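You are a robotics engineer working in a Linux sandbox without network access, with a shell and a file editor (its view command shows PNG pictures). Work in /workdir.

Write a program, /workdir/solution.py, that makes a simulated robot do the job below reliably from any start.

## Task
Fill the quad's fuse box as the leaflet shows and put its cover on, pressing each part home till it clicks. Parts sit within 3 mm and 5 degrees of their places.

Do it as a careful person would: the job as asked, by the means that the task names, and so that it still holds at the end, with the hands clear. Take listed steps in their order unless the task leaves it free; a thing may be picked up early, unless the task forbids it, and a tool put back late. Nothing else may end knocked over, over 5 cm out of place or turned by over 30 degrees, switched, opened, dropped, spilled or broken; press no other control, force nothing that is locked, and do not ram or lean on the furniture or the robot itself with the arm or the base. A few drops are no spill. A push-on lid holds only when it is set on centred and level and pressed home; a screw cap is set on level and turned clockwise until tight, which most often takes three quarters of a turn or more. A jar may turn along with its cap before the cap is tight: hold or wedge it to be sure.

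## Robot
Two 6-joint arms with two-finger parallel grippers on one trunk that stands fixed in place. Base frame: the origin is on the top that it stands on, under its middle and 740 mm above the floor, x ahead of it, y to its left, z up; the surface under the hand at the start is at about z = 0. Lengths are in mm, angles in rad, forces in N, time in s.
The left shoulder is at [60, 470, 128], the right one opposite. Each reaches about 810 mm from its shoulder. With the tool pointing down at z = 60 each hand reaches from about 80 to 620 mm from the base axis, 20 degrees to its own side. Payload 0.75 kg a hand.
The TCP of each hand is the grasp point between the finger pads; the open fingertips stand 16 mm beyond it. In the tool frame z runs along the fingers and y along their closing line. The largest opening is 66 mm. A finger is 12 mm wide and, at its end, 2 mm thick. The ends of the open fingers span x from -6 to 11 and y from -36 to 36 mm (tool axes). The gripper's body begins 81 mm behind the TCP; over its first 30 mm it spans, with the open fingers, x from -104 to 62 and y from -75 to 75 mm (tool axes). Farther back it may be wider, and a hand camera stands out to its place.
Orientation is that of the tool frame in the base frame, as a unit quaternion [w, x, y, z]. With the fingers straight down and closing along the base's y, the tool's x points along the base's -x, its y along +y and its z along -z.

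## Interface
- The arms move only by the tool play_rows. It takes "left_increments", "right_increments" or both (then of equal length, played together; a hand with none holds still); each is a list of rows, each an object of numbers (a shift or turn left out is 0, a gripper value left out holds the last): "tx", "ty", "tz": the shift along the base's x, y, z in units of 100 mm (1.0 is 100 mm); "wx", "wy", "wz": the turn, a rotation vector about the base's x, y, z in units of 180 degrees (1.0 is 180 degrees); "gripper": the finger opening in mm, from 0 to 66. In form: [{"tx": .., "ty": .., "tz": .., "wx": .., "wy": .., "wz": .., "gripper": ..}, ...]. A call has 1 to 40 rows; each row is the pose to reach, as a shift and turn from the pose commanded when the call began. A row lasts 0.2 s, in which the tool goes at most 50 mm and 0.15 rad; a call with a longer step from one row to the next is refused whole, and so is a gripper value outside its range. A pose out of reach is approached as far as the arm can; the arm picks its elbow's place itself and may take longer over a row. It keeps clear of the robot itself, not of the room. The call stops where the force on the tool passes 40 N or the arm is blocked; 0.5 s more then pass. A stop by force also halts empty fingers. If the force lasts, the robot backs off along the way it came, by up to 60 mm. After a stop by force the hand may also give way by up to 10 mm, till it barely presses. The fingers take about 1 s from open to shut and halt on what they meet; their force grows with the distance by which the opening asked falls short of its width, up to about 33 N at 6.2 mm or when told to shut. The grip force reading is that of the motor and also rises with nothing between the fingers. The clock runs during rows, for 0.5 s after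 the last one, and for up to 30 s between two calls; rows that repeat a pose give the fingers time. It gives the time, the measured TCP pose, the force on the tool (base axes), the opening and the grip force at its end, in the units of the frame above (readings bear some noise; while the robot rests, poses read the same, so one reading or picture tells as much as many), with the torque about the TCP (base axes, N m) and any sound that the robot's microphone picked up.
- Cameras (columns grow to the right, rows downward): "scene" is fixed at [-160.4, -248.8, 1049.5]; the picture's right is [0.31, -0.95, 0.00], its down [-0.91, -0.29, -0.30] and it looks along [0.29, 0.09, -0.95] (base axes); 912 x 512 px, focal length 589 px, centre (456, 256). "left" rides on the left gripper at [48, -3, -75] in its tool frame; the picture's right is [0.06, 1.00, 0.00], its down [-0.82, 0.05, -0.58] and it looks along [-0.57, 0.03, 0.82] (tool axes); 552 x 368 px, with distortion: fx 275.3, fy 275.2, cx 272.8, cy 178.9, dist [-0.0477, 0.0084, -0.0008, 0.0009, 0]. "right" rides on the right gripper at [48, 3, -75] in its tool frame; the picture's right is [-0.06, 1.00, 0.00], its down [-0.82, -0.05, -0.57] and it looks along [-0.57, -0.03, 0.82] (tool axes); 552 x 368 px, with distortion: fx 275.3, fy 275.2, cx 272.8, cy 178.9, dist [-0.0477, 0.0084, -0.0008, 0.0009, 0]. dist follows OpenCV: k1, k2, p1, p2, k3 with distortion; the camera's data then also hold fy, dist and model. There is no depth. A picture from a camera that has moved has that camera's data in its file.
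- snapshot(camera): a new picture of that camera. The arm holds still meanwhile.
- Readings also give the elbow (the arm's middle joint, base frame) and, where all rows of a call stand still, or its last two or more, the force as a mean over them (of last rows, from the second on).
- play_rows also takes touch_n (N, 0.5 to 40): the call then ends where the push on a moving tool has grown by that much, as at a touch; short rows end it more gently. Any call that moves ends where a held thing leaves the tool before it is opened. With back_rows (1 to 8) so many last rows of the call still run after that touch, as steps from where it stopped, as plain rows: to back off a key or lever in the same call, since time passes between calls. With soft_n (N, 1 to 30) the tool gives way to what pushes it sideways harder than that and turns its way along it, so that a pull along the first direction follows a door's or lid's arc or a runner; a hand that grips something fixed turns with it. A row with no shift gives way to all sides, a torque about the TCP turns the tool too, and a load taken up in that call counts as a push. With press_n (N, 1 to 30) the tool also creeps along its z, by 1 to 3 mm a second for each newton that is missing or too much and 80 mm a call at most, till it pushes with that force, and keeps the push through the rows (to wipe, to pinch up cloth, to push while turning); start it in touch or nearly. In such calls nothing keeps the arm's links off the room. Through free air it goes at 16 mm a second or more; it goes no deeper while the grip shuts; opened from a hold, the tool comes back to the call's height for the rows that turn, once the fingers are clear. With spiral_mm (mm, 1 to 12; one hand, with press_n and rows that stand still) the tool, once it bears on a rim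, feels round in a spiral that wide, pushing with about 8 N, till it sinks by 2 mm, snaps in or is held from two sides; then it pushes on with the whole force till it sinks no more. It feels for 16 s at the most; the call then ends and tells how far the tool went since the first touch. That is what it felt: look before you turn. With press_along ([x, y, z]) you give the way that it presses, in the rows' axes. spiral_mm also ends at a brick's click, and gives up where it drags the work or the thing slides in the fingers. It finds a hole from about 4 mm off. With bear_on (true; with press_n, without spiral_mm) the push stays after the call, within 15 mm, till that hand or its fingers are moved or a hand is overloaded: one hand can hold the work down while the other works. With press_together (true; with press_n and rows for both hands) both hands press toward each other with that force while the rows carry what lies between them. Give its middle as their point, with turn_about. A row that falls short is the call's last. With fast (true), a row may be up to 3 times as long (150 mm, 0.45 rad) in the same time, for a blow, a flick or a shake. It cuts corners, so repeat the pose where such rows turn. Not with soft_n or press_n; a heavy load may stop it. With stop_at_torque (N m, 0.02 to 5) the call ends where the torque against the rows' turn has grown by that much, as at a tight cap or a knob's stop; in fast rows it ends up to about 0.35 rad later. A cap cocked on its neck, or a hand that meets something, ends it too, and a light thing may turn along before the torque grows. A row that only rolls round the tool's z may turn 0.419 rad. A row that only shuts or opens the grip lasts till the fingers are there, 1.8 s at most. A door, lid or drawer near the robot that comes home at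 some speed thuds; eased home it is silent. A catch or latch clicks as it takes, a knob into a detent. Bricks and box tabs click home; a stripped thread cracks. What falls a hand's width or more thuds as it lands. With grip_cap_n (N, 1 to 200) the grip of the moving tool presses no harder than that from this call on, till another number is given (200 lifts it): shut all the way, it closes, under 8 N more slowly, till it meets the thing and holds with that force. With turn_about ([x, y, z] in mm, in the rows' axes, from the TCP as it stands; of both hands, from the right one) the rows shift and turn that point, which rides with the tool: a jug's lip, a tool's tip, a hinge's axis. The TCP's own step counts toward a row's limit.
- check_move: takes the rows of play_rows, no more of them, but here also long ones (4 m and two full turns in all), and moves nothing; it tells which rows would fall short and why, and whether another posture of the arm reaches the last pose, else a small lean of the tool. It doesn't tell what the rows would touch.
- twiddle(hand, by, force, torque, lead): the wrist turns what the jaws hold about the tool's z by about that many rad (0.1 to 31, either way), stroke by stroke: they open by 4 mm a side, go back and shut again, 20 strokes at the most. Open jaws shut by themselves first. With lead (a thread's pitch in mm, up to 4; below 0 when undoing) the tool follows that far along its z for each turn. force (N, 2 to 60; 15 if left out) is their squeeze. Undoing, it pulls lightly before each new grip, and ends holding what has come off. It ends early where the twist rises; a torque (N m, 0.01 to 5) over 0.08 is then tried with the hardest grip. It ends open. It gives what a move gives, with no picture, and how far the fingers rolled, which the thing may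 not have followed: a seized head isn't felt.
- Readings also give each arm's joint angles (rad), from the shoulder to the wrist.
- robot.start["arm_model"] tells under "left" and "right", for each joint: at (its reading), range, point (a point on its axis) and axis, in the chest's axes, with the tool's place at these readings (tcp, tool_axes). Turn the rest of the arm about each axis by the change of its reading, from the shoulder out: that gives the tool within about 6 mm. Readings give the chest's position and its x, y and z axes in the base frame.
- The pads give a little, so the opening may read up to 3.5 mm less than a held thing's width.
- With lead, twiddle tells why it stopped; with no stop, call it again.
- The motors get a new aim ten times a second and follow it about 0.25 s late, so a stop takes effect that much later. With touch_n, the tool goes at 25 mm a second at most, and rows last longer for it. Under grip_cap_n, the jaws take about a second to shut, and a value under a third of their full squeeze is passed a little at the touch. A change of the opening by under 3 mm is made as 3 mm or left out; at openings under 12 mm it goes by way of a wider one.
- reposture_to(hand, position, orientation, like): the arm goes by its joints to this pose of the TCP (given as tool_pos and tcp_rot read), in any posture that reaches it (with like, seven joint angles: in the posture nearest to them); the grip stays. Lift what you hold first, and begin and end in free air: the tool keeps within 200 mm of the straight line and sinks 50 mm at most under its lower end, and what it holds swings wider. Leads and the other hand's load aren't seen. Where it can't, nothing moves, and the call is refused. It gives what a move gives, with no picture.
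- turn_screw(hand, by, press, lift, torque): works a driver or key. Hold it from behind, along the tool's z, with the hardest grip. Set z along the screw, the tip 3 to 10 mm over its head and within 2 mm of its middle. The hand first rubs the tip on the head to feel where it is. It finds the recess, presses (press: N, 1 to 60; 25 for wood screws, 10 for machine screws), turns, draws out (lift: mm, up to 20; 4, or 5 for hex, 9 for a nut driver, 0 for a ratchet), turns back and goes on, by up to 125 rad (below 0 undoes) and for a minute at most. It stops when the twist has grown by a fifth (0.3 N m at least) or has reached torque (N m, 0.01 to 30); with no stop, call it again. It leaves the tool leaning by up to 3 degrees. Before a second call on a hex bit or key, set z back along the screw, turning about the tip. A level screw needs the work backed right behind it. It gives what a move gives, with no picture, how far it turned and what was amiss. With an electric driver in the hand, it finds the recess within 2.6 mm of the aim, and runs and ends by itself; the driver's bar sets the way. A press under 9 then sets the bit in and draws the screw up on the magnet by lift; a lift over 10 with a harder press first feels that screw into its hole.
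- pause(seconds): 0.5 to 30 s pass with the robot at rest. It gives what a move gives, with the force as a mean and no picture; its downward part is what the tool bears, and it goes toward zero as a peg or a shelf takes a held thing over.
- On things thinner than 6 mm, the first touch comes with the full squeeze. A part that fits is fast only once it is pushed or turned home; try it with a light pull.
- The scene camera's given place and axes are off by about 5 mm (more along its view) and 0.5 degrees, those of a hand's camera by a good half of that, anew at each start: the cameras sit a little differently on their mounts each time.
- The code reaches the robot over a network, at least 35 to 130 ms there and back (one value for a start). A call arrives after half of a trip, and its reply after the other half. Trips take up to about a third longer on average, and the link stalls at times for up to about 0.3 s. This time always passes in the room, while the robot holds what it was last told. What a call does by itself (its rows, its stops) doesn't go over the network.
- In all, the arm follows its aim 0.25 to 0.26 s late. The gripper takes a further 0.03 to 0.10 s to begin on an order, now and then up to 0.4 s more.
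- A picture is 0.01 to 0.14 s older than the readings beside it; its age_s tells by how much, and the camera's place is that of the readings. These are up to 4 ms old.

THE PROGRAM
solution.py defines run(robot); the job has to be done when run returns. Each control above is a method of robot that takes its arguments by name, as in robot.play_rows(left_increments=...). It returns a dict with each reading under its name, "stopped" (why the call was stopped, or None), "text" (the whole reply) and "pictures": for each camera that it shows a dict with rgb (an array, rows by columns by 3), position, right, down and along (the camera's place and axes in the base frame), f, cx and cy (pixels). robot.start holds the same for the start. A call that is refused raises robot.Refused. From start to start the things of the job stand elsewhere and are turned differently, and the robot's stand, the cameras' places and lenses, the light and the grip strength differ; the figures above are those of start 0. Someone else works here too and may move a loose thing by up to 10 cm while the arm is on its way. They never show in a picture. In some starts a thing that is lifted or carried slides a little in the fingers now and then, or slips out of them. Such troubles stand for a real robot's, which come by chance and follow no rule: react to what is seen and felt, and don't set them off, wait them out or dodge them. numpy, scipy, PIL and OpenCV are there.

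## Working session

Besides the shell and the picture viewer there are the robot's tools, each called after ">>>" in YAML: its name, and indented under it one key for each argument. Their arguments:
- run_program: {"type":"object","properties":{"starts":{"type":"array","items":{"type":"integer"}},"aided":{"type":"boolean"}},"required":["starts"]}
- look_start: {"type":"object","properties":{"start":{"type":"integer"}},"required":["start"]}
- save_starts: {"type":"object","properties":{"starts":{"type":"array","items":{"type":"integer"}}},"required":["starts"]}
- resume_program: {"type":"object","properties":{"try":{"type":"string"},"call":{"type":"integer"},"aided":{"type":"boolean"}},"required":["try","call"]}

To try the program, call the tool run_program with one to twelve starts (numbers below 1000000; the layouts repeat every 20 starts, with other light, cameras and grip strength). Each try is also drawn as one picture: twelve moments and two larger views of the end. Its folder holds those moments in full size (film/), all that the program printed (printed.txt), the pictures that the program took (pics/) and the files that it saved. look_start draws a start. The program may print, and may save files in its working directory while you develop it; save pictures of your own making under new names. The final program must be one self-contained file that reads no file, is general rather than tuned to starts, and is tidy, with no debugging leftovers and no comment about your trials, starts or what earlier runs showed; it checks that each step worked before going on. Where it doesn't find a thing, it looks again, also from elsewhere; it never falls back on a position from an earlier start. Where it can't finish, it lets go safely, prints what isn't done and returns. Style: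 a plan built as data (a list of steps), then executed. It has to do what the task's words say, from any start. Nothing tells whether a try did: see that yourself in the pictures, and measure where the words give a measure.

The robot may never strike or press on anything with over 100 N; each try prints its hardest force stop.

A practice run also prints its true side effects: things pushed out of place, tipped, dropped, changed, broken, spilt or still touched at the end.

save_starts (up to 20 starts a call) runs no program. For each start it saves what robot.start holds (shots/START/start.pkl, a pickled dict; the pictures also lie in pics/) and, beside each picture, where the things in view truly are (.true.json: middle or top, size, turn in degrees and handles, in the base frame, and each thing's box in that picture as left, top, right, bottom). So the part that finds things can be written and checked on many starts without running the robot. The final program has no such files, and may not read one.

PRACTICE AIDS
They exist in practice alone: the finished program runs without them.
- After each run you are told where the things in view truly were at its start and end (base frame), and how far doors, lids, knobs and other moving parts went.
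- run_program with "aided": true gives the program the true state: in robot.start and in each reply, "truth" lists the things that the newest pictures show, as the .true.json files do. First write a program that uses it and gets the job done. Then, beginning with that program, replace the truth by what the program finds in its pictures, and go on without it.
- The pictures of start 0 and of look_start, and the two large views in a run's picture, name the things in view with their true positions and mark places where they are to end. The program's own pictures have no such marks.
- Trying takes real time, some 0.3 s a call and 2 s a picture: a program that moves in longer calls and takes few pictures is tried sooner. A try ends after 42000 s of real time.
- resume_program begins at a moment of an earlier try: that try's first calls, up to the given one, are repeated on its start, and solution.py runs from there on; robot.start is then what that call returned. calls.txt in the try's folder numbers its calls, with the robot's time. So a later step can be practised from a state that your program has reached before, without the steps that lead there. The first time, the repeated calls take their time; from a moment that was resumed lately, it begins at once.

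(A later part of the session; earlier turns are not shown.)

View /workdir/v/a.png

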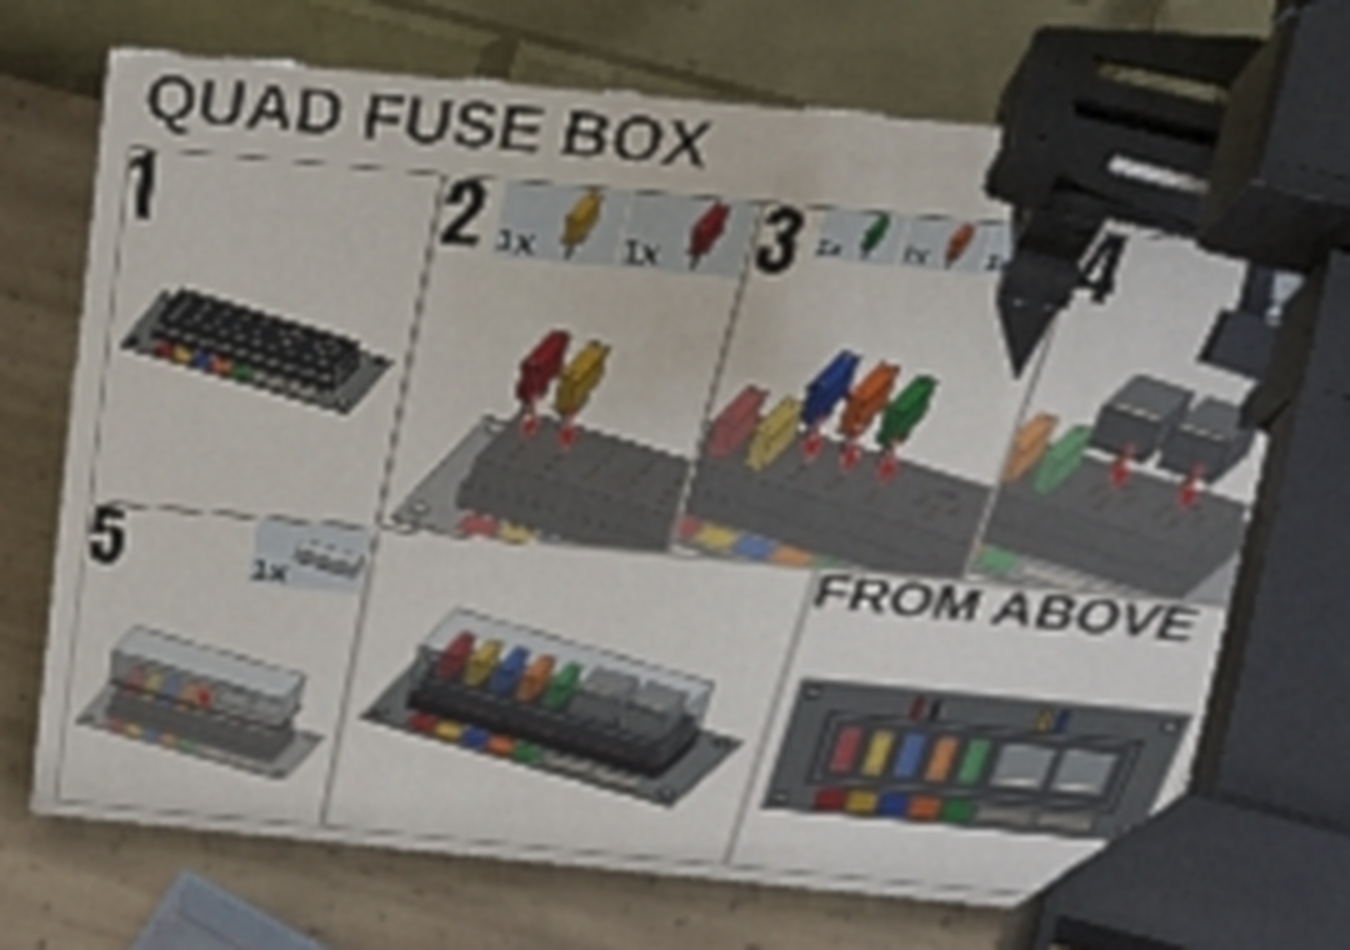

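View /workdir/v/b.png

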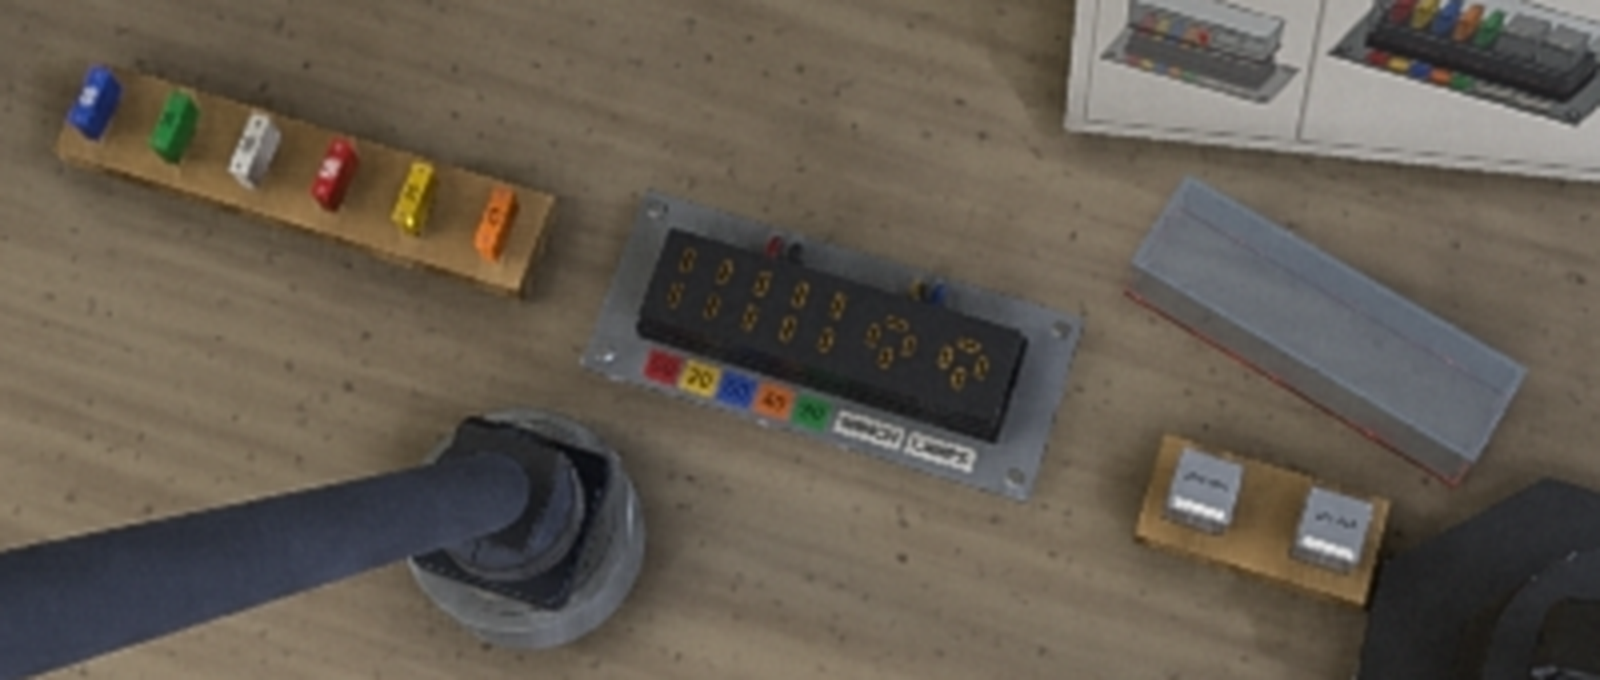

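View /workdir/v/all0.png

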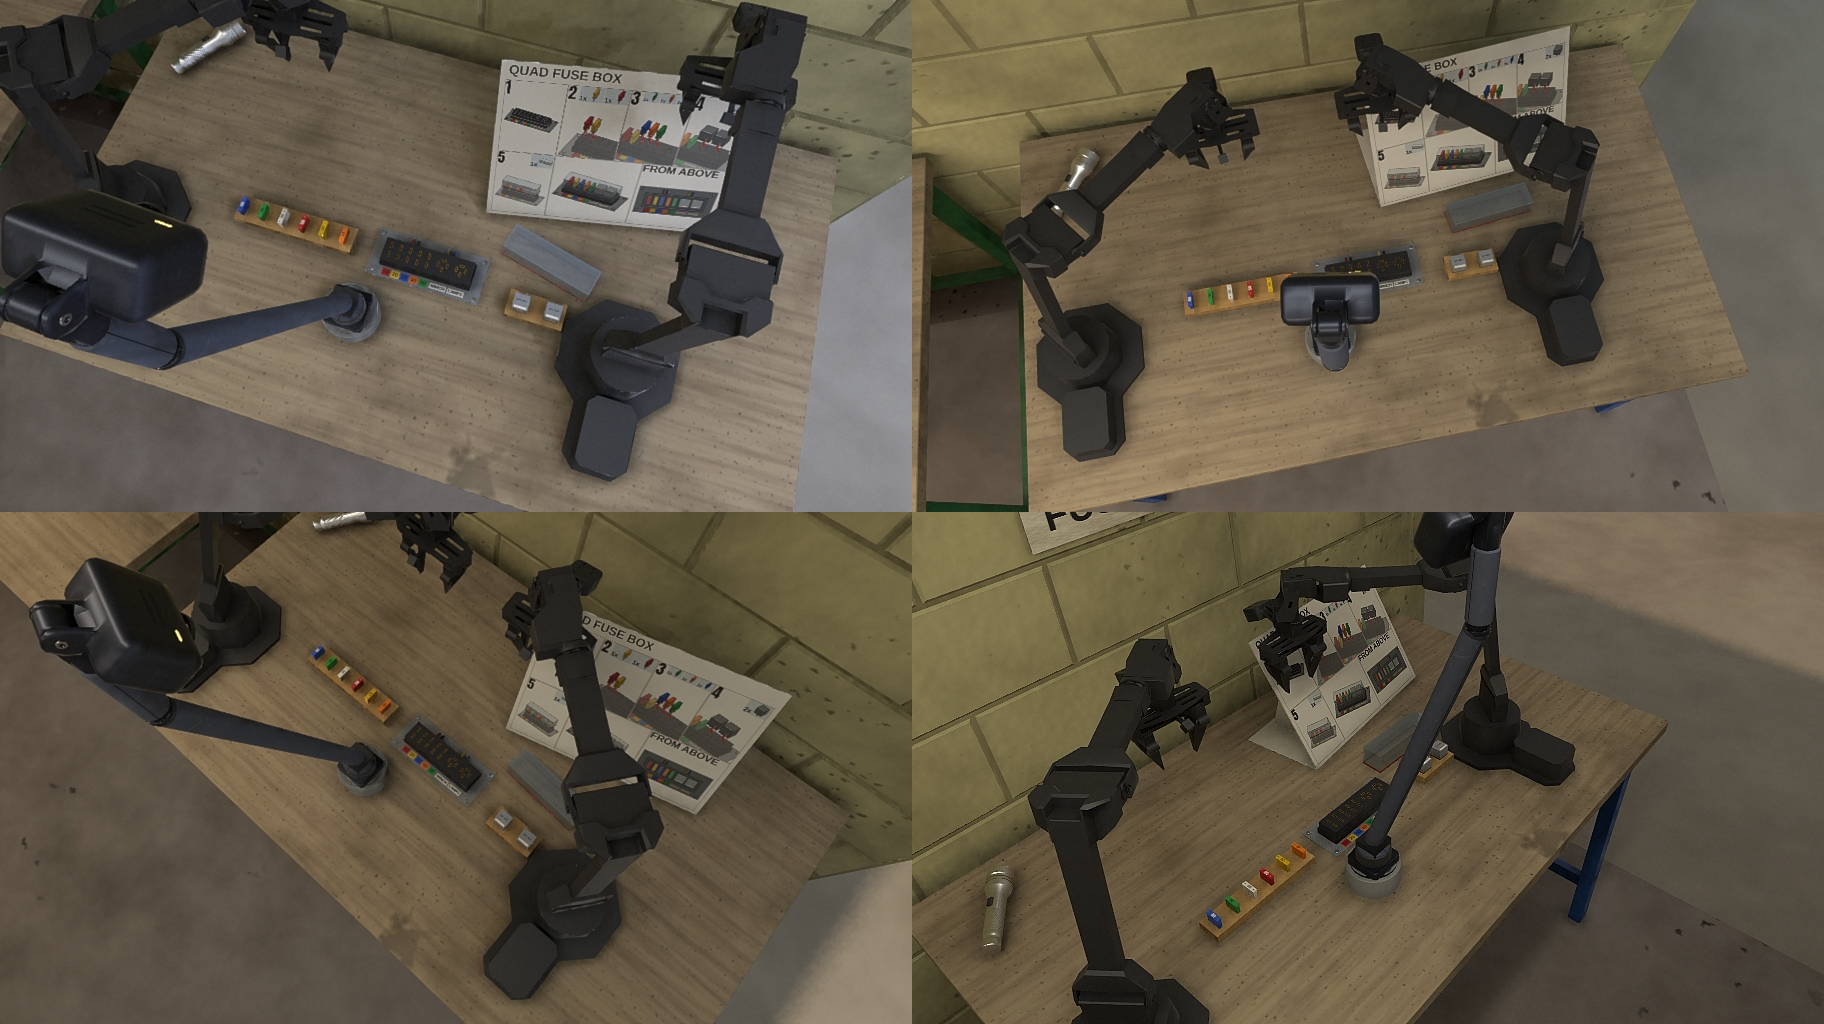

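View /workdir/v/all1.png

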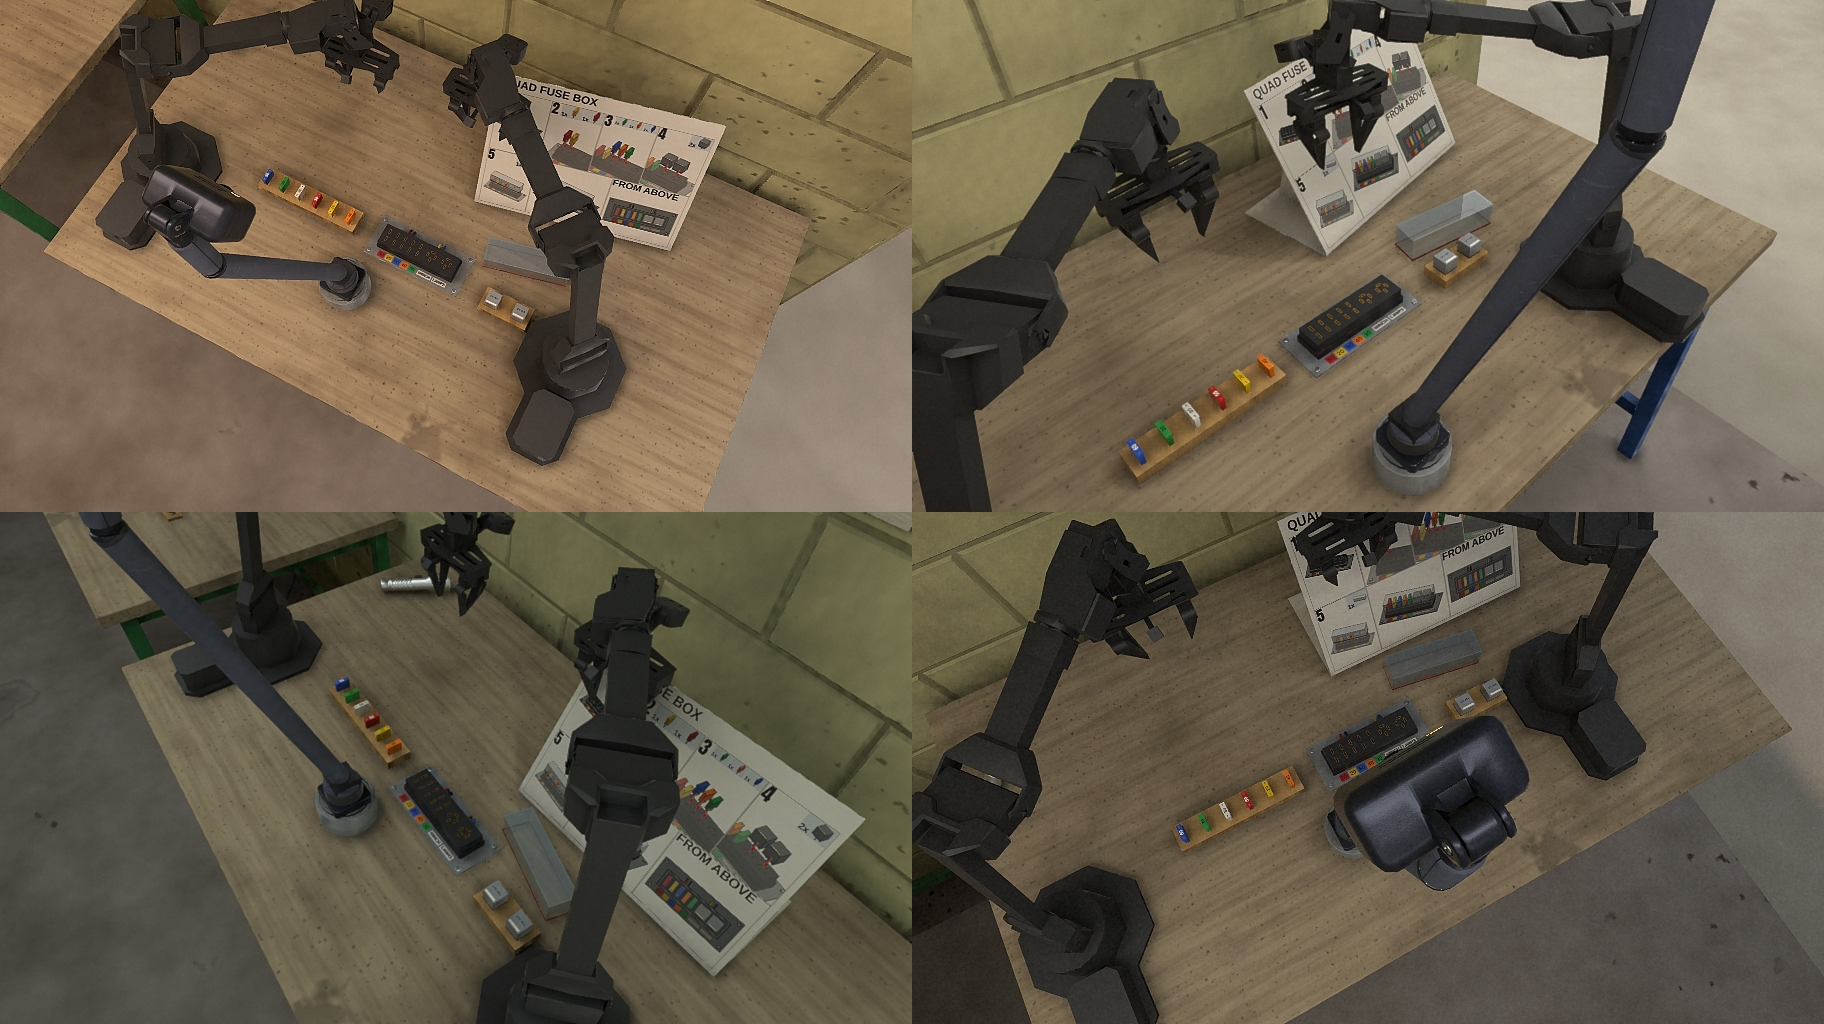

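View /workdir/v/all2.png

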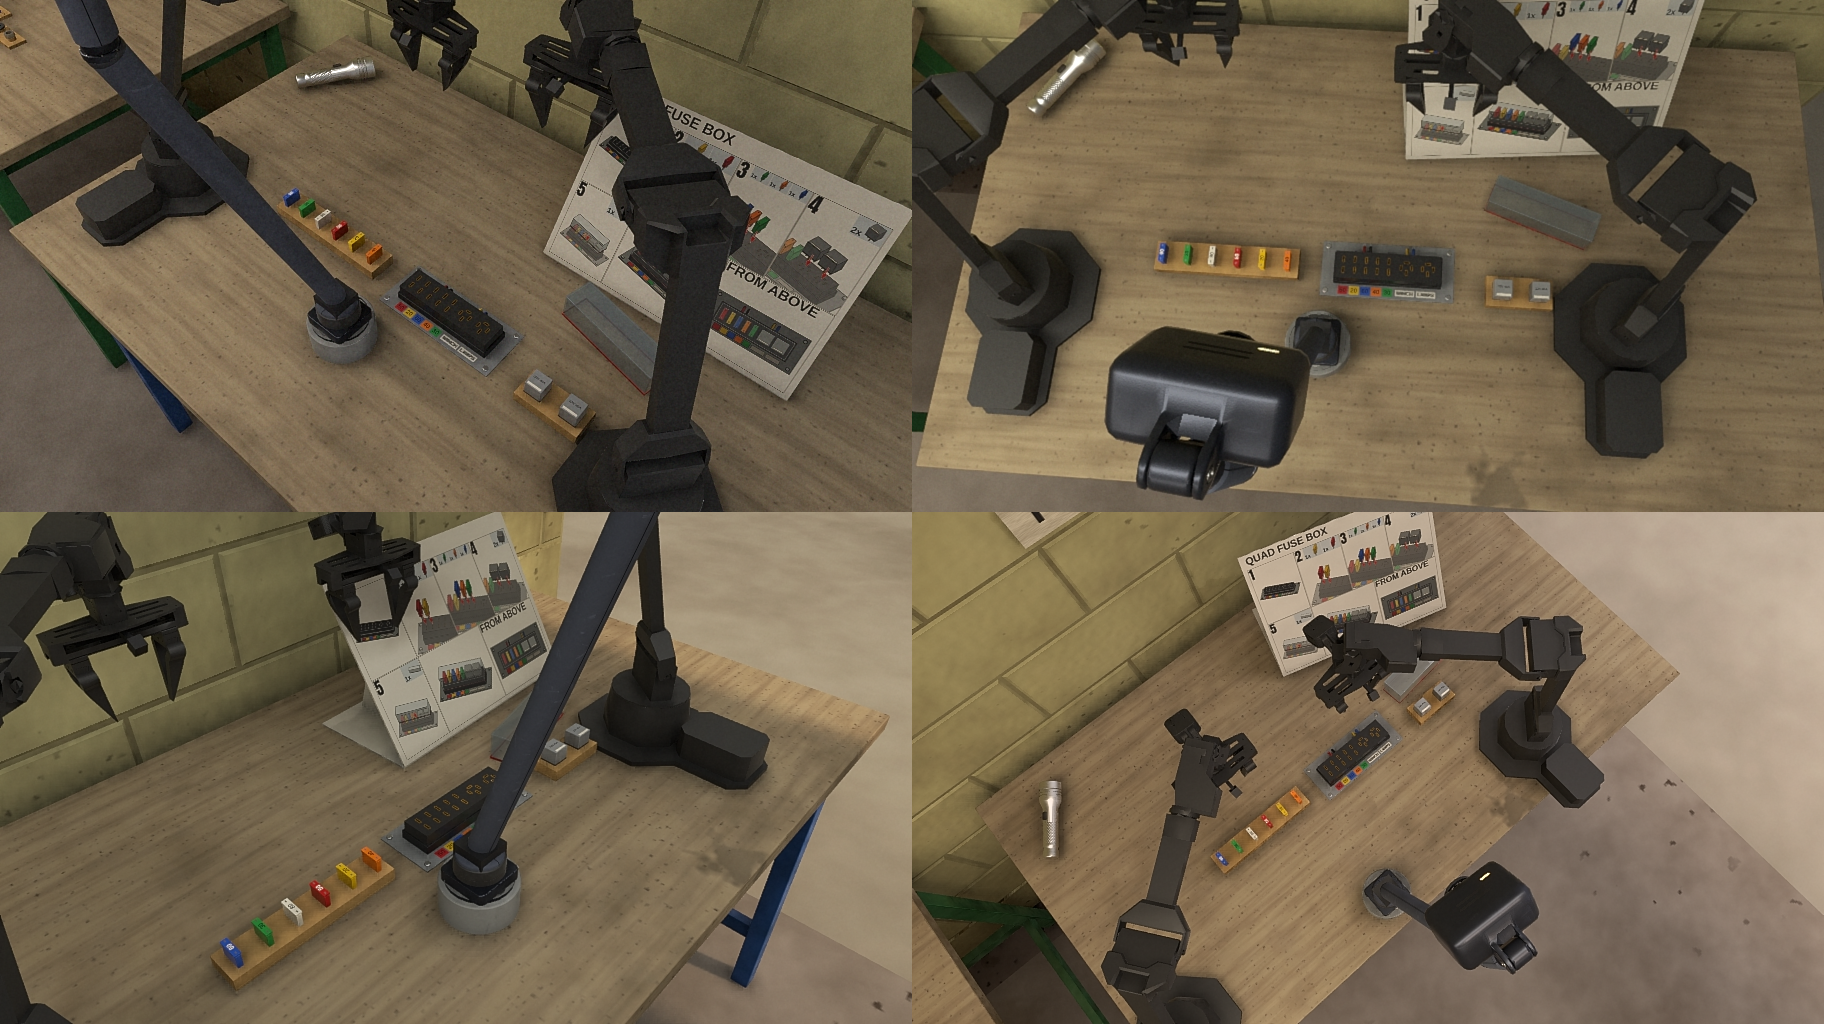

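View /workdir/v/all3.png

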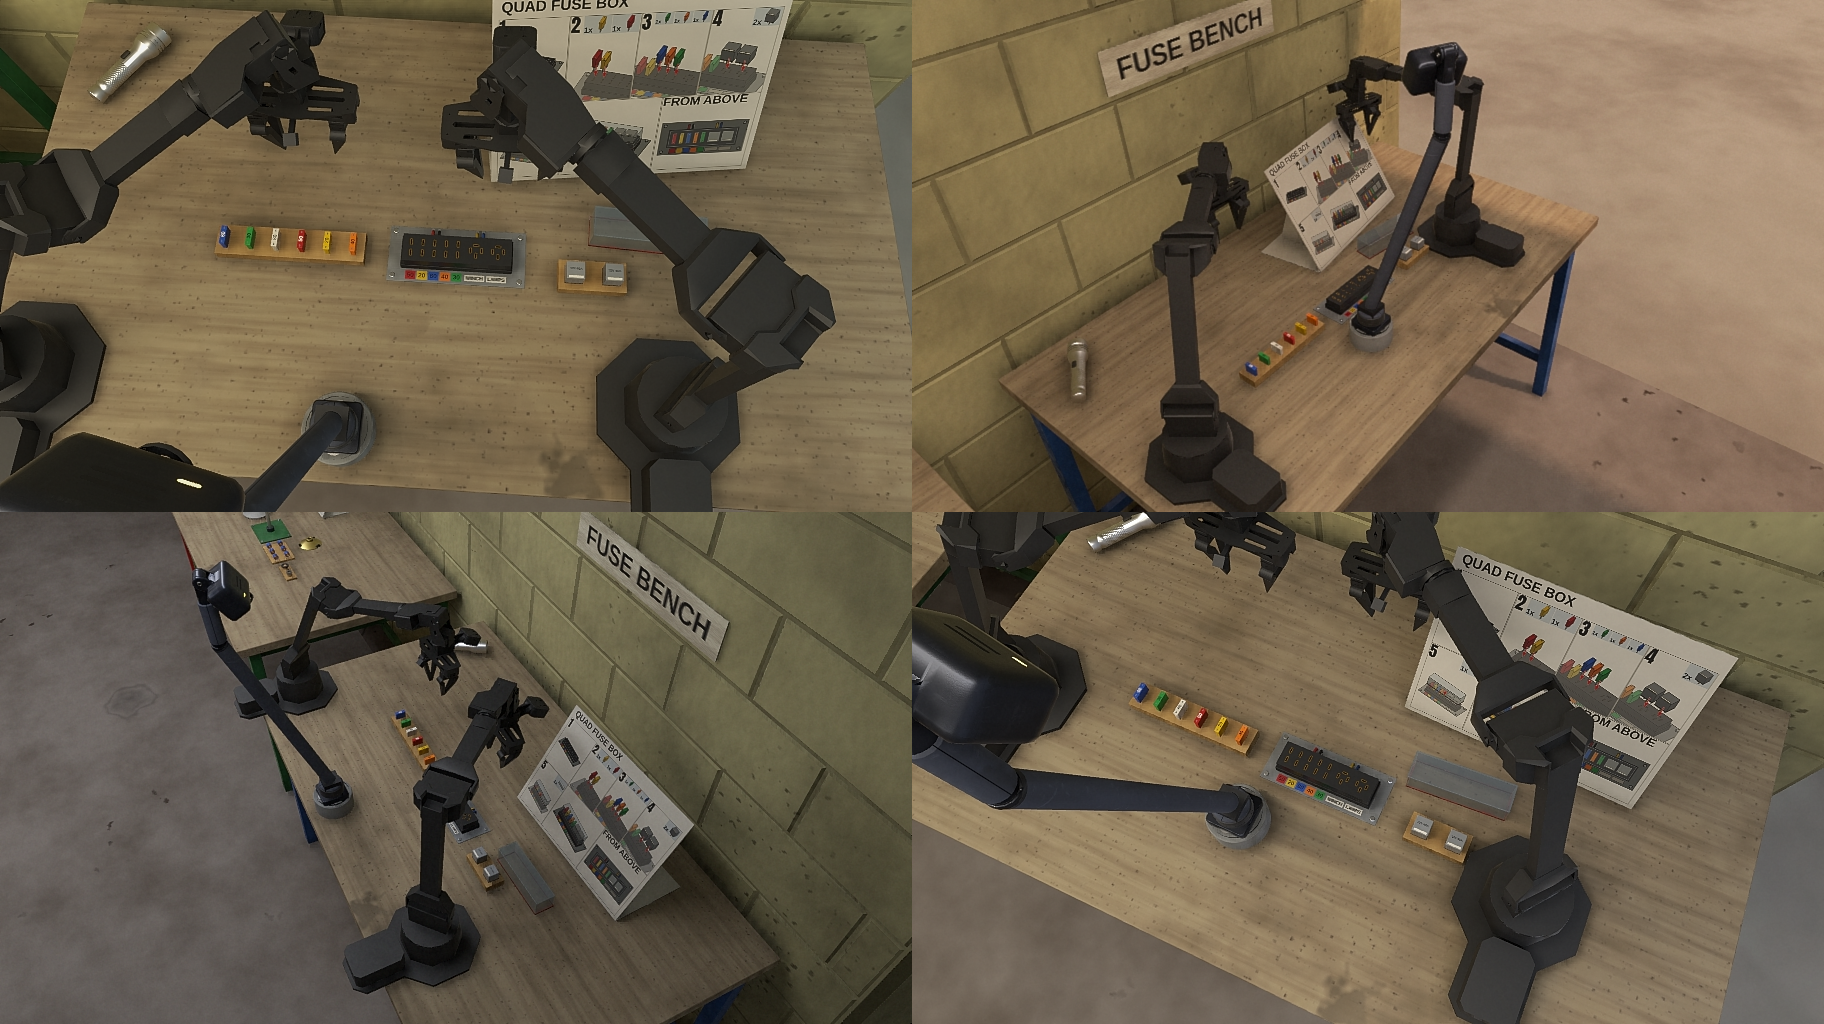

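View /workdir/v/all4.png

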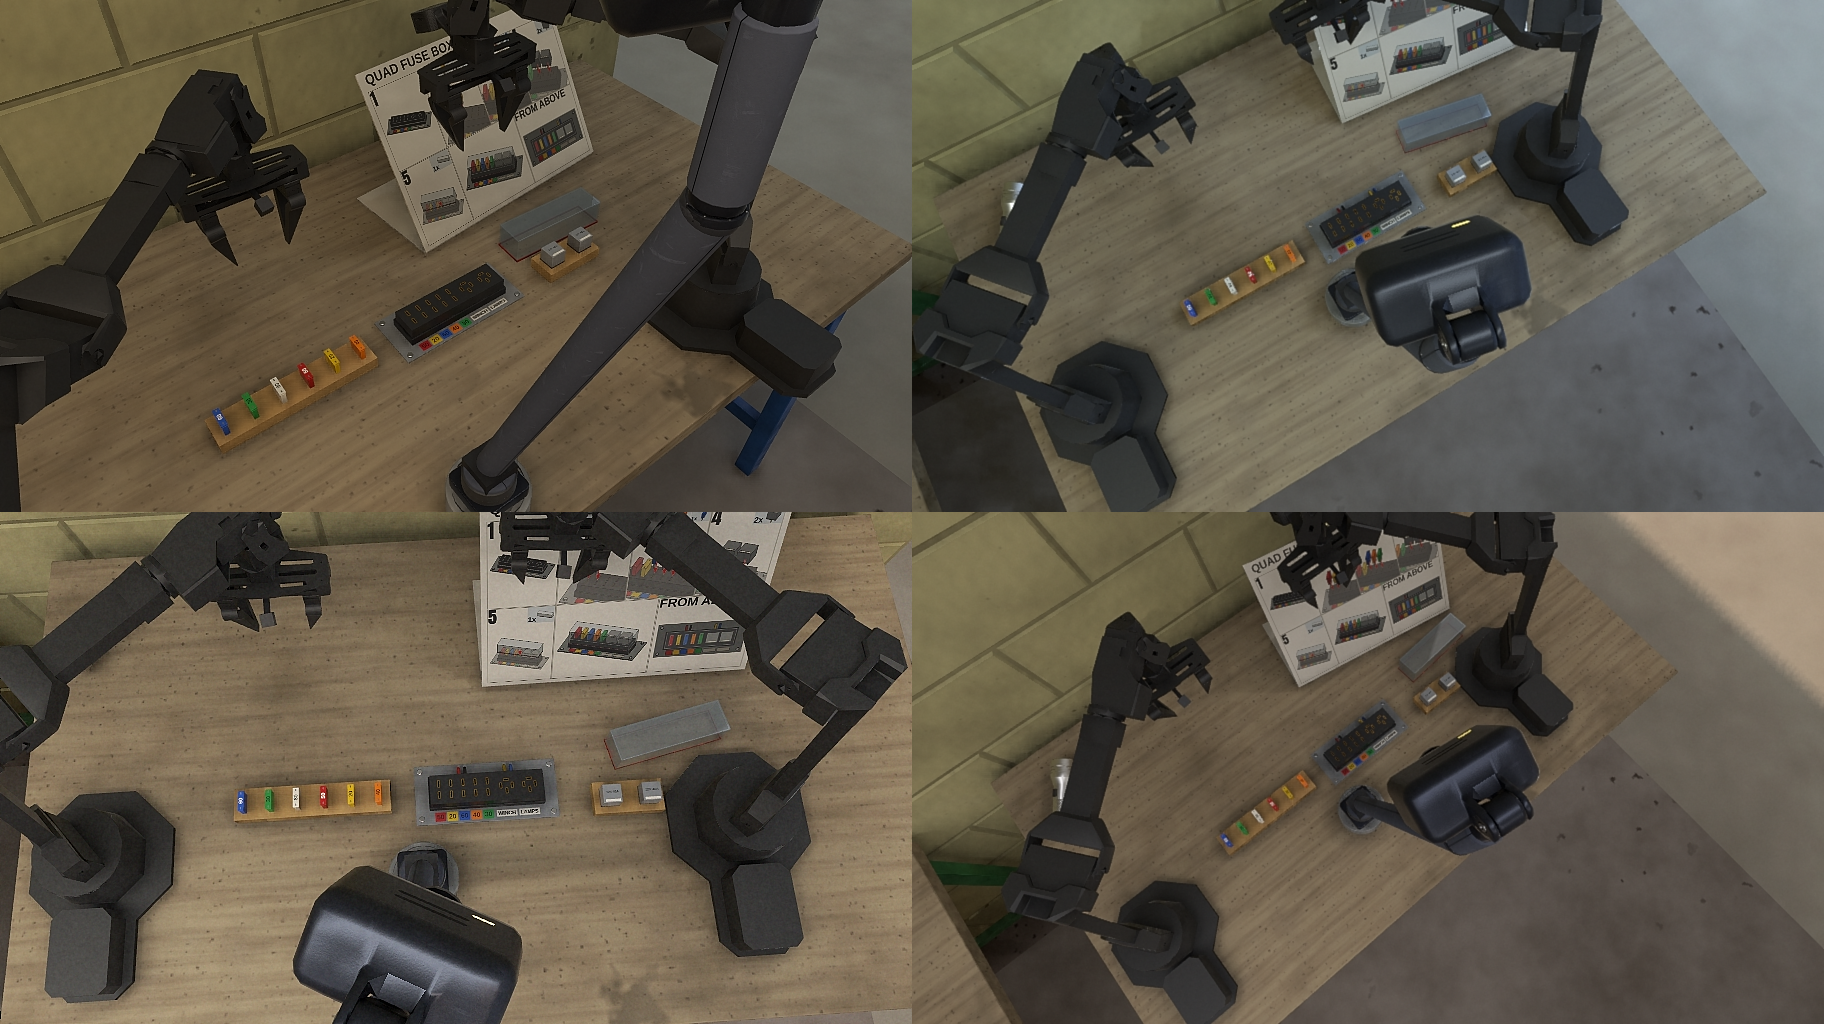

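```bash
cd /workdir; cat > base.py <<'E'
import numpy as np, pickle, os, sys, time
from scipy.spatial.transform import Rotation as Rot
def qmat(q): return Rot.from_quat([q[1],q[2],q[3],q[0]]).as_matrix()
DOWN=np.diag([-1.,1.,-1.])
def down(yaw=0,pitch=0):
    return Rot.from_euler('z',yaw,degrees=True).as_matrix()@Rot.from_euler('y',pitch,degrees=True).as_matrix()@DOWN
class X:
    def __init__(s,robot):
        s.r=robot; s.last=robot.start; s.log=[]; s.g={'left':66,'right':66}
    def pose(s,h): return np.array(s.last[h+'_tool_pos'],float),qmat(s.last[h+'_tcp_rot'])
    def rows(s,d,w,g=None,step=35,astep=0.12,hold=0):
        n=max(1,int(np.ceil(max(np.linalg.norm(d)/step,np.linalg.norm(w)/astep))))
        out=[]
        for i in range(1,n+1+hold):
            f=min(1,i/n)
            r=dict(zip(('tx','ty','tz','wx','wy','wz'),map(float,np.r_[np.array(d)*f/100,np.array(w)*f/np.pi])))
            if g is not None: r['gripper']=float(g)
            out.append(r)
        return out
    def play(s,h,rows,tag='',**k):
        r=s.r.play_rows(**{h+'_increments':rows},**k); s.last=r; s.log.append((tag,h,rows,k,r))
        print(tag,h,'t',r['t'],'pos',r[h+'_tool_pos'],'q',r[h+'_tcp_rot'],'F',r[h+'_force'],'op',r[h+'_opening'],r[h+'_grasp_force'],'stop',r['stopped'],list(r.get('pictures',{})))
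        return r
    def rel(s,h,d,w=(0,0,0),g=None,tag='',step=35,hold=0,**k):
        return s.play(h,s.rows(d,w,g,step=step,hold=hold),tag,**k)
    def go(s,h,p,R,g=None,tag='',n=1,**k):
        for i in range(n):
            p0,R0=s.pose(h)
            r=s.rel(h,np.array(p)-p0,Rot.from_matrix(R@R0.T).as_rotvec(),g,tag,**k)
        return r
    def snap(s,c,tag=''):
        r=s.r.snapshot(camera=c); s.log.append((tag,c,None,{},r)); return r
    def save(s,name='log.pkl'):
        pickle.dump((s.r.start,s.log),open(name,'wb'))
E
cat > p1.py <<'E'
def run(robot):
    print(os.getcwd(),os.listdir('.'),sys.version, os.path.exists('/workdir/base.py'))
    x=X(robot)
    r=x.go('left',[200,160,200],down(),tag='a')
    print(r['text']); print(r.keys())
    r=x.snap('left','a'); print(r['text']); print(r.keys())
    for p in ([128,160,160],[128,140,110],[128,140,75],[128,220,75],[140,60,90],[128,-60,120],[128,-50,75],[128,-80,55],[128,-130,55],[170,-100,90]):
        x.go('left',p,down(),tag='L',n=2); x.snap('left','L')
    x.go('left',[200,200,200],down(),tag='L')
    x.go('right',[300,-420,290],down(),tag='R')
    for p in ([200,-330,220],[150,-310,140],[110,-281,85],[110,-339,85],[128,-140,120],[128,-150,60]):
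        x.go('right',p,down(),tag='R',n=2); x.snap('right','R')
    x.save()
E
cat base.py p1.py > solution.py
```

```text
(no output)
```

>>> run_program:
  starts: [0]
  aided: true

```text
start 0: the program ran to its end; ended at 42 s after 52 calls; force stops 0; side effects: none; picture: runs/002_start0/film.png
truly, at the start (base frame, mm): yellow maxi fuse middle [128.0, 100.0, 23.0], turned -90.0 degrees; green maxi fuse middle [128.0, 220.0, 23.0], turned -90.0 degrees; orange maxi fuse middle [128.0, 60.0, 23.0], turned -90.0 degrees; red maxi fuse middle [128.0, 140.0, 23.0], turned -90.0 degrees; blue maxi fuse middle [128.0, 260.0, 23.0], turned -90.0 degrees; cube relay middle [103.0, -281.0, 26.0], turned -90.0 degrees; cube relay middle [103.0, -339.0, 26.0], turned -90.0 degrees; clear fuse cover middle [194.0, -312.0, 23.0], turned -105.0 degrees; fuse box leaflet middle [396.0, -359.0, 133.0], turned -79.0 degrees; white maxi fuse middle [128.0, 180.0, 23.0], turned -90.0 degrees; flashlight middle [438.0, 485.0, 22.0], turned -35.0 degrees
truly, at the end (base frame, mm): yellow maxi fuse middle [128.0, 100.0, 23.0], turned -90.0 degrees; green maxi fuse middle [128.0, 220.0, 23.0], turned -90.0 degrees; orange maxi fuse middle [128.0, 60.0, 23.0], turned -90.0 degrees; red maxi fuse middle [128.0, 140.0, 23.0], turned -90.0 degrees; blue maxi fuse middle [128.0, 260.0, 23.0], turned -90.0 degrees; cube relay middle [103.0, -281.0, 26.0], turned -90.0 degrees; cube relay middle [103.0, -339.0, 26.0], turned -90.0 degrees; clear fuse cover middle [194.0, -312.0, 23.0], turned -105.0 degrees; white maxi fuse middle [128.0, 180.0, 23.0], turned -90.0 degrees; fuse box leaflet middle [396.0, -359.0, 133.0], turned -79.0 degrees; flashlight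 middle [438.0, 485.0, 22.0], turned -35.0 degrees
, -48.4, 62.4] q [-0.002, -0.001, 1.0, 0.014] F [2.0, -6.8, -0.3] op 65.9 0.0 stop None []
L left t 17.0 pos [126.7, -50.4, 74.6] q [-0.001, 0.003, 1.0, -0.001] F [0.0, -6.2, 0.7] op 65.9 0.1 stop None []
L left t 18.3 pos [129.2, -79.2, 72.4] q [0.003, -0.001, 1.0, -0.016] F [-1.3, 7.5, -1.4] op 65.9 0.1 stop None []
L left t 19.1 pos [128.9, -79.9, 55.8] q [0.001, -0.001, 1.0, -0.003] F [-0.4, 6.1, -1.7] op 65.9 0.0 stop None []
L left t 20.3 pos [127.0, -118.1, 54.8] q [0.001, -0.001, 1.0, -0.002] F [0.0, 5.2, -0.5] op 65.9 0.0 stop None []
L left t 21.1 pos [126.9, -118.3, 55.0] q [0.001, -0.001, 1.0, -0.002] F [-0.1, 5.5, -0.2] op 65.9 0.1 stop None []
L left t 22.4 pos [167.2, -99.8, 63.7] q [-0.008, -0.002, 1.0, 0.021] F [0.1, 0.0, -1.7] op 65.9 0.0 stop None []
L left t 23.2 pos [170.6, -101.6, 96.4] q [0.001, 0.004, 1.0, -0.003] F [-0.4, 1.0, -1.2] op 65.9 0.1 stop None []
L left t 26.1 pos [202.8, 196.8, 215.9] q [0.004, 0.001, 1.0, -0.015] F [2.1, -3.1, 1.1] op 65.9 0.0 stop None []
R right t 27.5 pos [305.1, -420.4, 289.4] q [-0.001, 0.001, 1.0, -0.002] F [2.9, 0.3, 1.9] op 65.9 0.1 stop None []
R right t 29.1 pos [194.6, -329.6, 223.3] q [0.0, 0.002, 1.0, -0.005] F [1.4, 3.4, 1.5] op 65.9 0.0 stop None []
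R right t 30.0 pos [198.7, -329.7, 220.3] q [0.004, 0.0, 1.0, -0.001] F [1.2, 1.4, 1.2] op 65.9 0.0 stop None []
R right t 31.4 pos [152.7, -311.0, 142.3] q [0.002, -0.003, 1.0, 0.001] F [1.5, 0.9, 1.1] op 65.9 0.0 stop None []
R right t 32.2 pos [149.3, -309.1, 139.4] q [0.003, 0.001, 1.0, 0.003] F [1.7, 1.2, 2.1] op 65.9 0.1 stop None []
R right t 33.6 pos [109.4, -281.8, 89.0] q [0.002, 0.001, 1.0, 0.005] F [0.3, 0.1, 2.3] op 65.9 0.0 stop None []
R right t 34.5 pos [108.9, -280.7, 83.6] q [-0.001, -0.001, 1.0, -0.002] F [-0.8, -1.3, 1.5] op 65.9 0.1 stop None []
R right t 35.6 pos [110.1, -329.9, 82.6] q [-0.003, 0.001, 1.0, -0.005] F [-0.2, 3.8, -0.5] op 65.9 0.0 stop None []
R right t 36.5 pos [110.0, -330.4, 82.6] q [-0.003, 0.001, 1.0, -0.005] F [1.1, 4.8, -0.6] op 65.9 0.1 stop None []
R right t 38.5 pos [127.0, -146.1, 119.3] q [0.0, -0.002, 1.0, 0.002] F [-0.8, -3.4, -0.9] op 65.9 0.1 stop None []
R right t 39.3 pos [128.3, -138.8, 119.7] q [0.0, -0.002, 1.0, 0.002] F [-0.8, -3.1, -1.4] op 65.9 0.1 stop None []
R right t 40.5 pos [127.6, -145.4, 66.3] q [0.003, 0.002, 1.0, 0.002] F [-0.1, -0.2, 1.8] op 65.9 0.1 stop None []
R right t 41.3 pos [127.6, -151.0, 58.4] q [0.0, 0.002, 1.0, 0.0] F [0.0, 0.9, 1.1] op 65.9 0.0 stop None []
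```

```bash
cd /workdir; ls runs runs/002_start0 runs/002_start0/pics | head -80; head -c 5500 runs/002_start0/printed.txt; head -5 runs/002_start0/calls.txt
```

```text
runs:
002_start0

runs/002_start0:
calls.txt
film
film.png
log.pkl
pics
printed.txt
solution.py

runs/002_start0/pics:
000_left.json
000_left.png
000_right.json
000_right.png
000_scene.json
000_scene.png
002_left.json
002_left.png
005_left.json
005_left.png
009_left.json
009_left.png
012_left.json
012_left.png
015_left.json
015_left.png
019_left.json
019_left.png
022_left.json
022_left.png
026_left.json
026_left.png
029_left.json
029_left.png
033_left.json
033_left.png
036_left.json
036_left.png
042_right.json
042_right.png
046_right.json
046_right.png
049_right.json
049_right.png
053_right.json
053_right.png
056_right.json
056_right.png
059_right.json
059_right.png
/workdir/runs/002_start0 ['.link', 'solution.py', 'printed.txt', 'pics'] 3.13.15 (main, Aug  5 2026, 12:25:43) [GCC 15.3.0] True
a left t 1.6 pos [200.7, 159.7, 197.2] q [-0.003, 0.002, 1.0, 0.008] F [1.8, -3.5, 0.2] op 65.9 0.1 stop None []
t: 1.6
left_tool_pos: [200.7, 159.7, 197.2]
left_tcp_rot: [-0.003, 0.002, 1.0, 0.008]
left_force: [1.8, -3.5, 0.2]
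left_torque: [0.09, 0.05, -0.02]
left_opening: 65.9
left_grasp_force: 0.1
left_joint angles: [1.147, -0.045, 0.0, 1.728, -0.002, 1.475, 1.143]
left_elbow: [79.1, 427.9, 430.1]
right_tool_pos: [396.6, -470.2, 266.3]
right_tcp_rot: [-0.004, -0.001, 1.0, -0.002]
right_force: [0.3, 0.6, 0.7]
right_torque: [0.05, 0.07, 0.01]
right_opening: 65.9
right_grasp_force: 0.1
right_joint angles: [0.003, -0.065, 0.0, 1.518, -0.005, 1.696, -0.002]
right_elbow: [99.9, -470.0, 431.0]
left joints allow a turn about the tool's z of: [4.189, -1.92]
chest position: [-0.1, 0.1, 128.0]
chest axes: [[1.0, 0.0, 0.0], [0.0, 1.0, 0.0], [0.0, 0.0, 1.0]]
dict_keys(['stopped', 'text', 't', 'left_tool_pos', 'left_tcp_rot', 'left_force', 'left_torque', 'left_opening', 'left_grasp_force', 'left_joint angles', 'left_elbow', 'right_tool_pos', 'right_tcp_rot', 'right_force', 'right_torque', 'right_opening', 'right_grasp_force', 'right_joint angles', 'right_elbow', "left joints allow a turn about the tool's z of", 'chest position', 'chest axes', 'truth', 'pictures'])
taken
dict_keys(['stopped', 'text', 'taken', 'truth', 'pictures'])
L left t 3.0 pos [127.9, 160.6, 163.0] q [0.004, -0.003, 1.0, 0.0] F [0.8, -3.4, 0.3] op 65.9 0.1 stop None []
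L left t 3.9 pos [126.3, 160.0, 161.0] q [0.003, 0.001, 1.0, -0.004] F [0.8, -3.7, 1.0] op 65.9 0.1 stop None []
L left t 5.0 pos [127.6, 141.4, 118.7] q [0.004, 0.001, 1.0, -0.01] F [0.6, -0.2, 1.6] op 65.9 0.0 stop None []
L left t 5.9 pos [127.9, 140.3, 107.8] q [-0.002, 0.0, 1.0, 0.002] F [-1.0, 1.2, 2.3] op 65.9 0.0 stop None []
L left t 6.9 pos [127.7, 138.9, 76.8] q [-0.002, 0.0, 1.0, 0.0] F [0.5, -0.1, 1.1] op 65.9 0.1 stop None []
L left t 7.7 pos [128.7, 140.4, 73.1] q [0.002, 0.0, 1.0, 0.001] F [0.6, -0.7, 2.0] op 65.9 0.1 stop None []
L left t 9.1 pos [127.9, 219.6, 70.1] q [-0.003, 0.0, 1.0, 0.01] F [0.9, -3.4, -0.9] op 65.9 0.1 stop None []
L left t 10.0 pos [127.7, 221.7, 74.0] q [0.001, 0.0, 1.0, -0.002] F [0.5, -3.1, -0.1] op 65.9 0.0 stop None []
L left t 11.7 pos [139.2, 64.3, 91.2] q [0.003, 0.0, 1.0, -0.01] F [-1.4, 3.0, -0.1] op 65.9 0.1 stop None []
L left t 12.6 pos [140.4, 58.2, 90.5] q [0.0, 0.0, 1.0, 0.002] F [-1.1, 4.3, -0.3] op 65.9 0.0 stop None []
L left t 14.2 pos [129.2, -60.3, 117.9] q [0.0, 0.001, 1.0, 0.004] F [-1.1, 5.6, -1.0] op 65.9 0.1 stop None []
L left t 15.0 pos [129.0, -62.0, 114.8] q [0.0, -0.003, 1.0, 0.004] F [0.7, -4.1, 1.3] op 65.9 0.1 stop None []
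L left t 16.2 pos [126.9, -48.4, 62.4] q [-0.002, -0.001, 1.0, 0.014] F [2.0, -6.8, -0.3] op 65.9 0.0 stop None []
L left t 17.0 pos [126.7, -50.4, 74.6] q [-0.001, 0.003, 1.0, -0.001] F [0.0, -6.2, 0.7] op 65.9 0.1 stop None []
L left t 18.3 pos [129.2, -79.2, 72.4] q [0.003, -0.001, 1.0, -0.016] F [-1.3, 7.5, -1.4] op 65.9 0.1 stop None []
L left t 19.1 pos [128.9, -79.9, 55.8] q [0.001, -0.001, 1.0, -0.003] F [-0.4, 6.1, -1.7] op 65.9 0.0 stop None []
L left t 20.3 pos [127.0, -118.1, 54.8] q [0.001, -0.001, 1.0, -0.002] F [0.0, 5.2, -0.5] op 65.9 0.0 stop None []
L left t 21.1 pos [126.9, -118.3, 55.0] q [0.001, -0.001, 1.0, -0.002] F [-0.1, 5.5, -0.2] op 65.9 0.1 stop None []
L left t 22.4 pos [167.2, -99.8, 63.7] q [-0.008, -0.002, 1.0, 0.021] F [0.1, 0.0, -1.7] op 65.9 0.0 stop None []
L left t 23.2 pos [170.6, -101.6, 96.4] q [0.001, 0.004, 1.0, -0.003] F [-0.4, 1.0, -1.2] op 65.9 0.1 stop None []
L left t 26.1 pos [202.8, 196.8, 215.9] q [0.004, 0.001, 1.0, -0.015] F [2.1, -3.1, 1.1] op 65.9 0.0 stop None []
R right t 27.5 pos [305.1, -420.4, 289.4] q [-0.001, 0.001, 1.0, -0.002] F [2.9, 0.3, 1.9] op 65.9 0.1 stop None []
R right t 29.1 pos [194.6, -329.6, 223.3] q [0.0, 0.002, 1.0, -0.005] F [1.4, 3.4, 1.5] op 65.9 0.0 stop None []
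R right t 30.0 pos [198.7, -329.7, 220.3] q [0.004, 0.0, 1.0, -0.001] F [1.2, 1.4, 1.2] op 65.9 0.0 stop None []
R right t 31.4 pos [152.7, -311.0, 142.3] q [0.002, -0.003, 1.0, 0.001] F [1.5, 0.9, 1.1] op 65.9 0.0 stop None []
R right t 32.2 pos [149.3, -309.1, 139.4] q [0.003, 0.001, 1.0, 0.003] F [1.7, 1.2, 2.1] op 65.9 0.1 stop None []
R right t 33.6 pos [109.4, -281.8, 89.0] q [0.002, 0.001, 1.0, 0.005] F [0.3, 0.1, 2.3] op 65.9 0.0 stop None []
R right t 34.5 pos [108.9, -280.7, 83.6] q [-0.001, -0.001, 1.0, -0.002] F [-0.8, -1.3, 1.5] op 65.9 0.1 stop None []
R right t 35.6 pos [110.1, -329.9, 82.6] q [-0.003, 0.001, 1.0, -0.005] F [-0.2, 3.8, -0.5] op 65.9 0.0 stop None []
R right t 36.5 pos [110.0, -330.4, 82.6] q [-0.003, 0.001, 1.0, -0.005] F [1.1, 4.8, -0.6] op 65.9 0.1 stop None []
R right t 38.5 pos [127.0, -146.1, 119.3] q [0.0, -0.002, 1.0, 0.002] F [-0.8, -3.4, -0.9] op 65.9 0.1 stop None []
R right t 39.3 pos [128.3, -138.8, 119.7] q [0.0, -0.002, 1.0, 0.002] F [-0.8, -3.1, -1.4] op 65.9 0.1 stop None []
R right t 40.5 pos [127.6, -145.4, 66.3] q [0.003, 0.002, 1.0, 0.002] F [-0.1, -0.2, 1.8] op 65.9 0.1 stop None []
R right t 41.3 pos [127.6, -151.0, 58.4] q [0.0, 0.002, 1.0, 0.0] F [0.0, 0.9, 1.1] op 65.9 0.0 stop None []
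1 1.6 s play_rows
2 1.8 s snapshot
3 3.0 s play_rows
4 3.9 s play_rows
5 4.0 s snapshot
```

```bash
cd /workdir; cat > mont.py <<'E'
import sys
from PIL import Image, ImageDraw
def mont(files,out,cols=3,scale=1.0,crop=None):
    ims=[]
    for f in files:
        im=Image.open(f).convert('RGB') if isinstance(f,str) else Image.fromarray(f)
        if crop: im=im.crop(crop)
        im=im.resize((int(im.width*scale),int(im.height*scale)),Image.LANCZOS)
        if isinstance(f,str): ImageDraw.Draw(im).text((3,3),f.split('/')[-1],fill=(255,255,0))
        ims.append(im)
    w=max(i.width for i in ims);h=max(i.height for i in ims)
    cols=min(cols,len(ims))
    W=Image.new('RGB',(w*cols,h*((len(ims)+cols-1)//cols)))
    for i,im in enumerate(ims): W.paste(im,((i%cols)*w,(i//cols)*h))
    W.save(out)
if __name__=='__main__':
    mont(sys.argv[4:],sys.argv[1],int(sys.argv[2]),float(sys.argv[3]))
E
cd runs/002_start0/pics; python3 ../../../mont.py /workdir/v/a.png 3 1 00[259]_left.png 01*_left.png 02*_left.png;  python3 ../../../mont.py /workdir/v/b.png 3 1 03*_left.png 0[45]*_right.png
```

```text
(no output)
```

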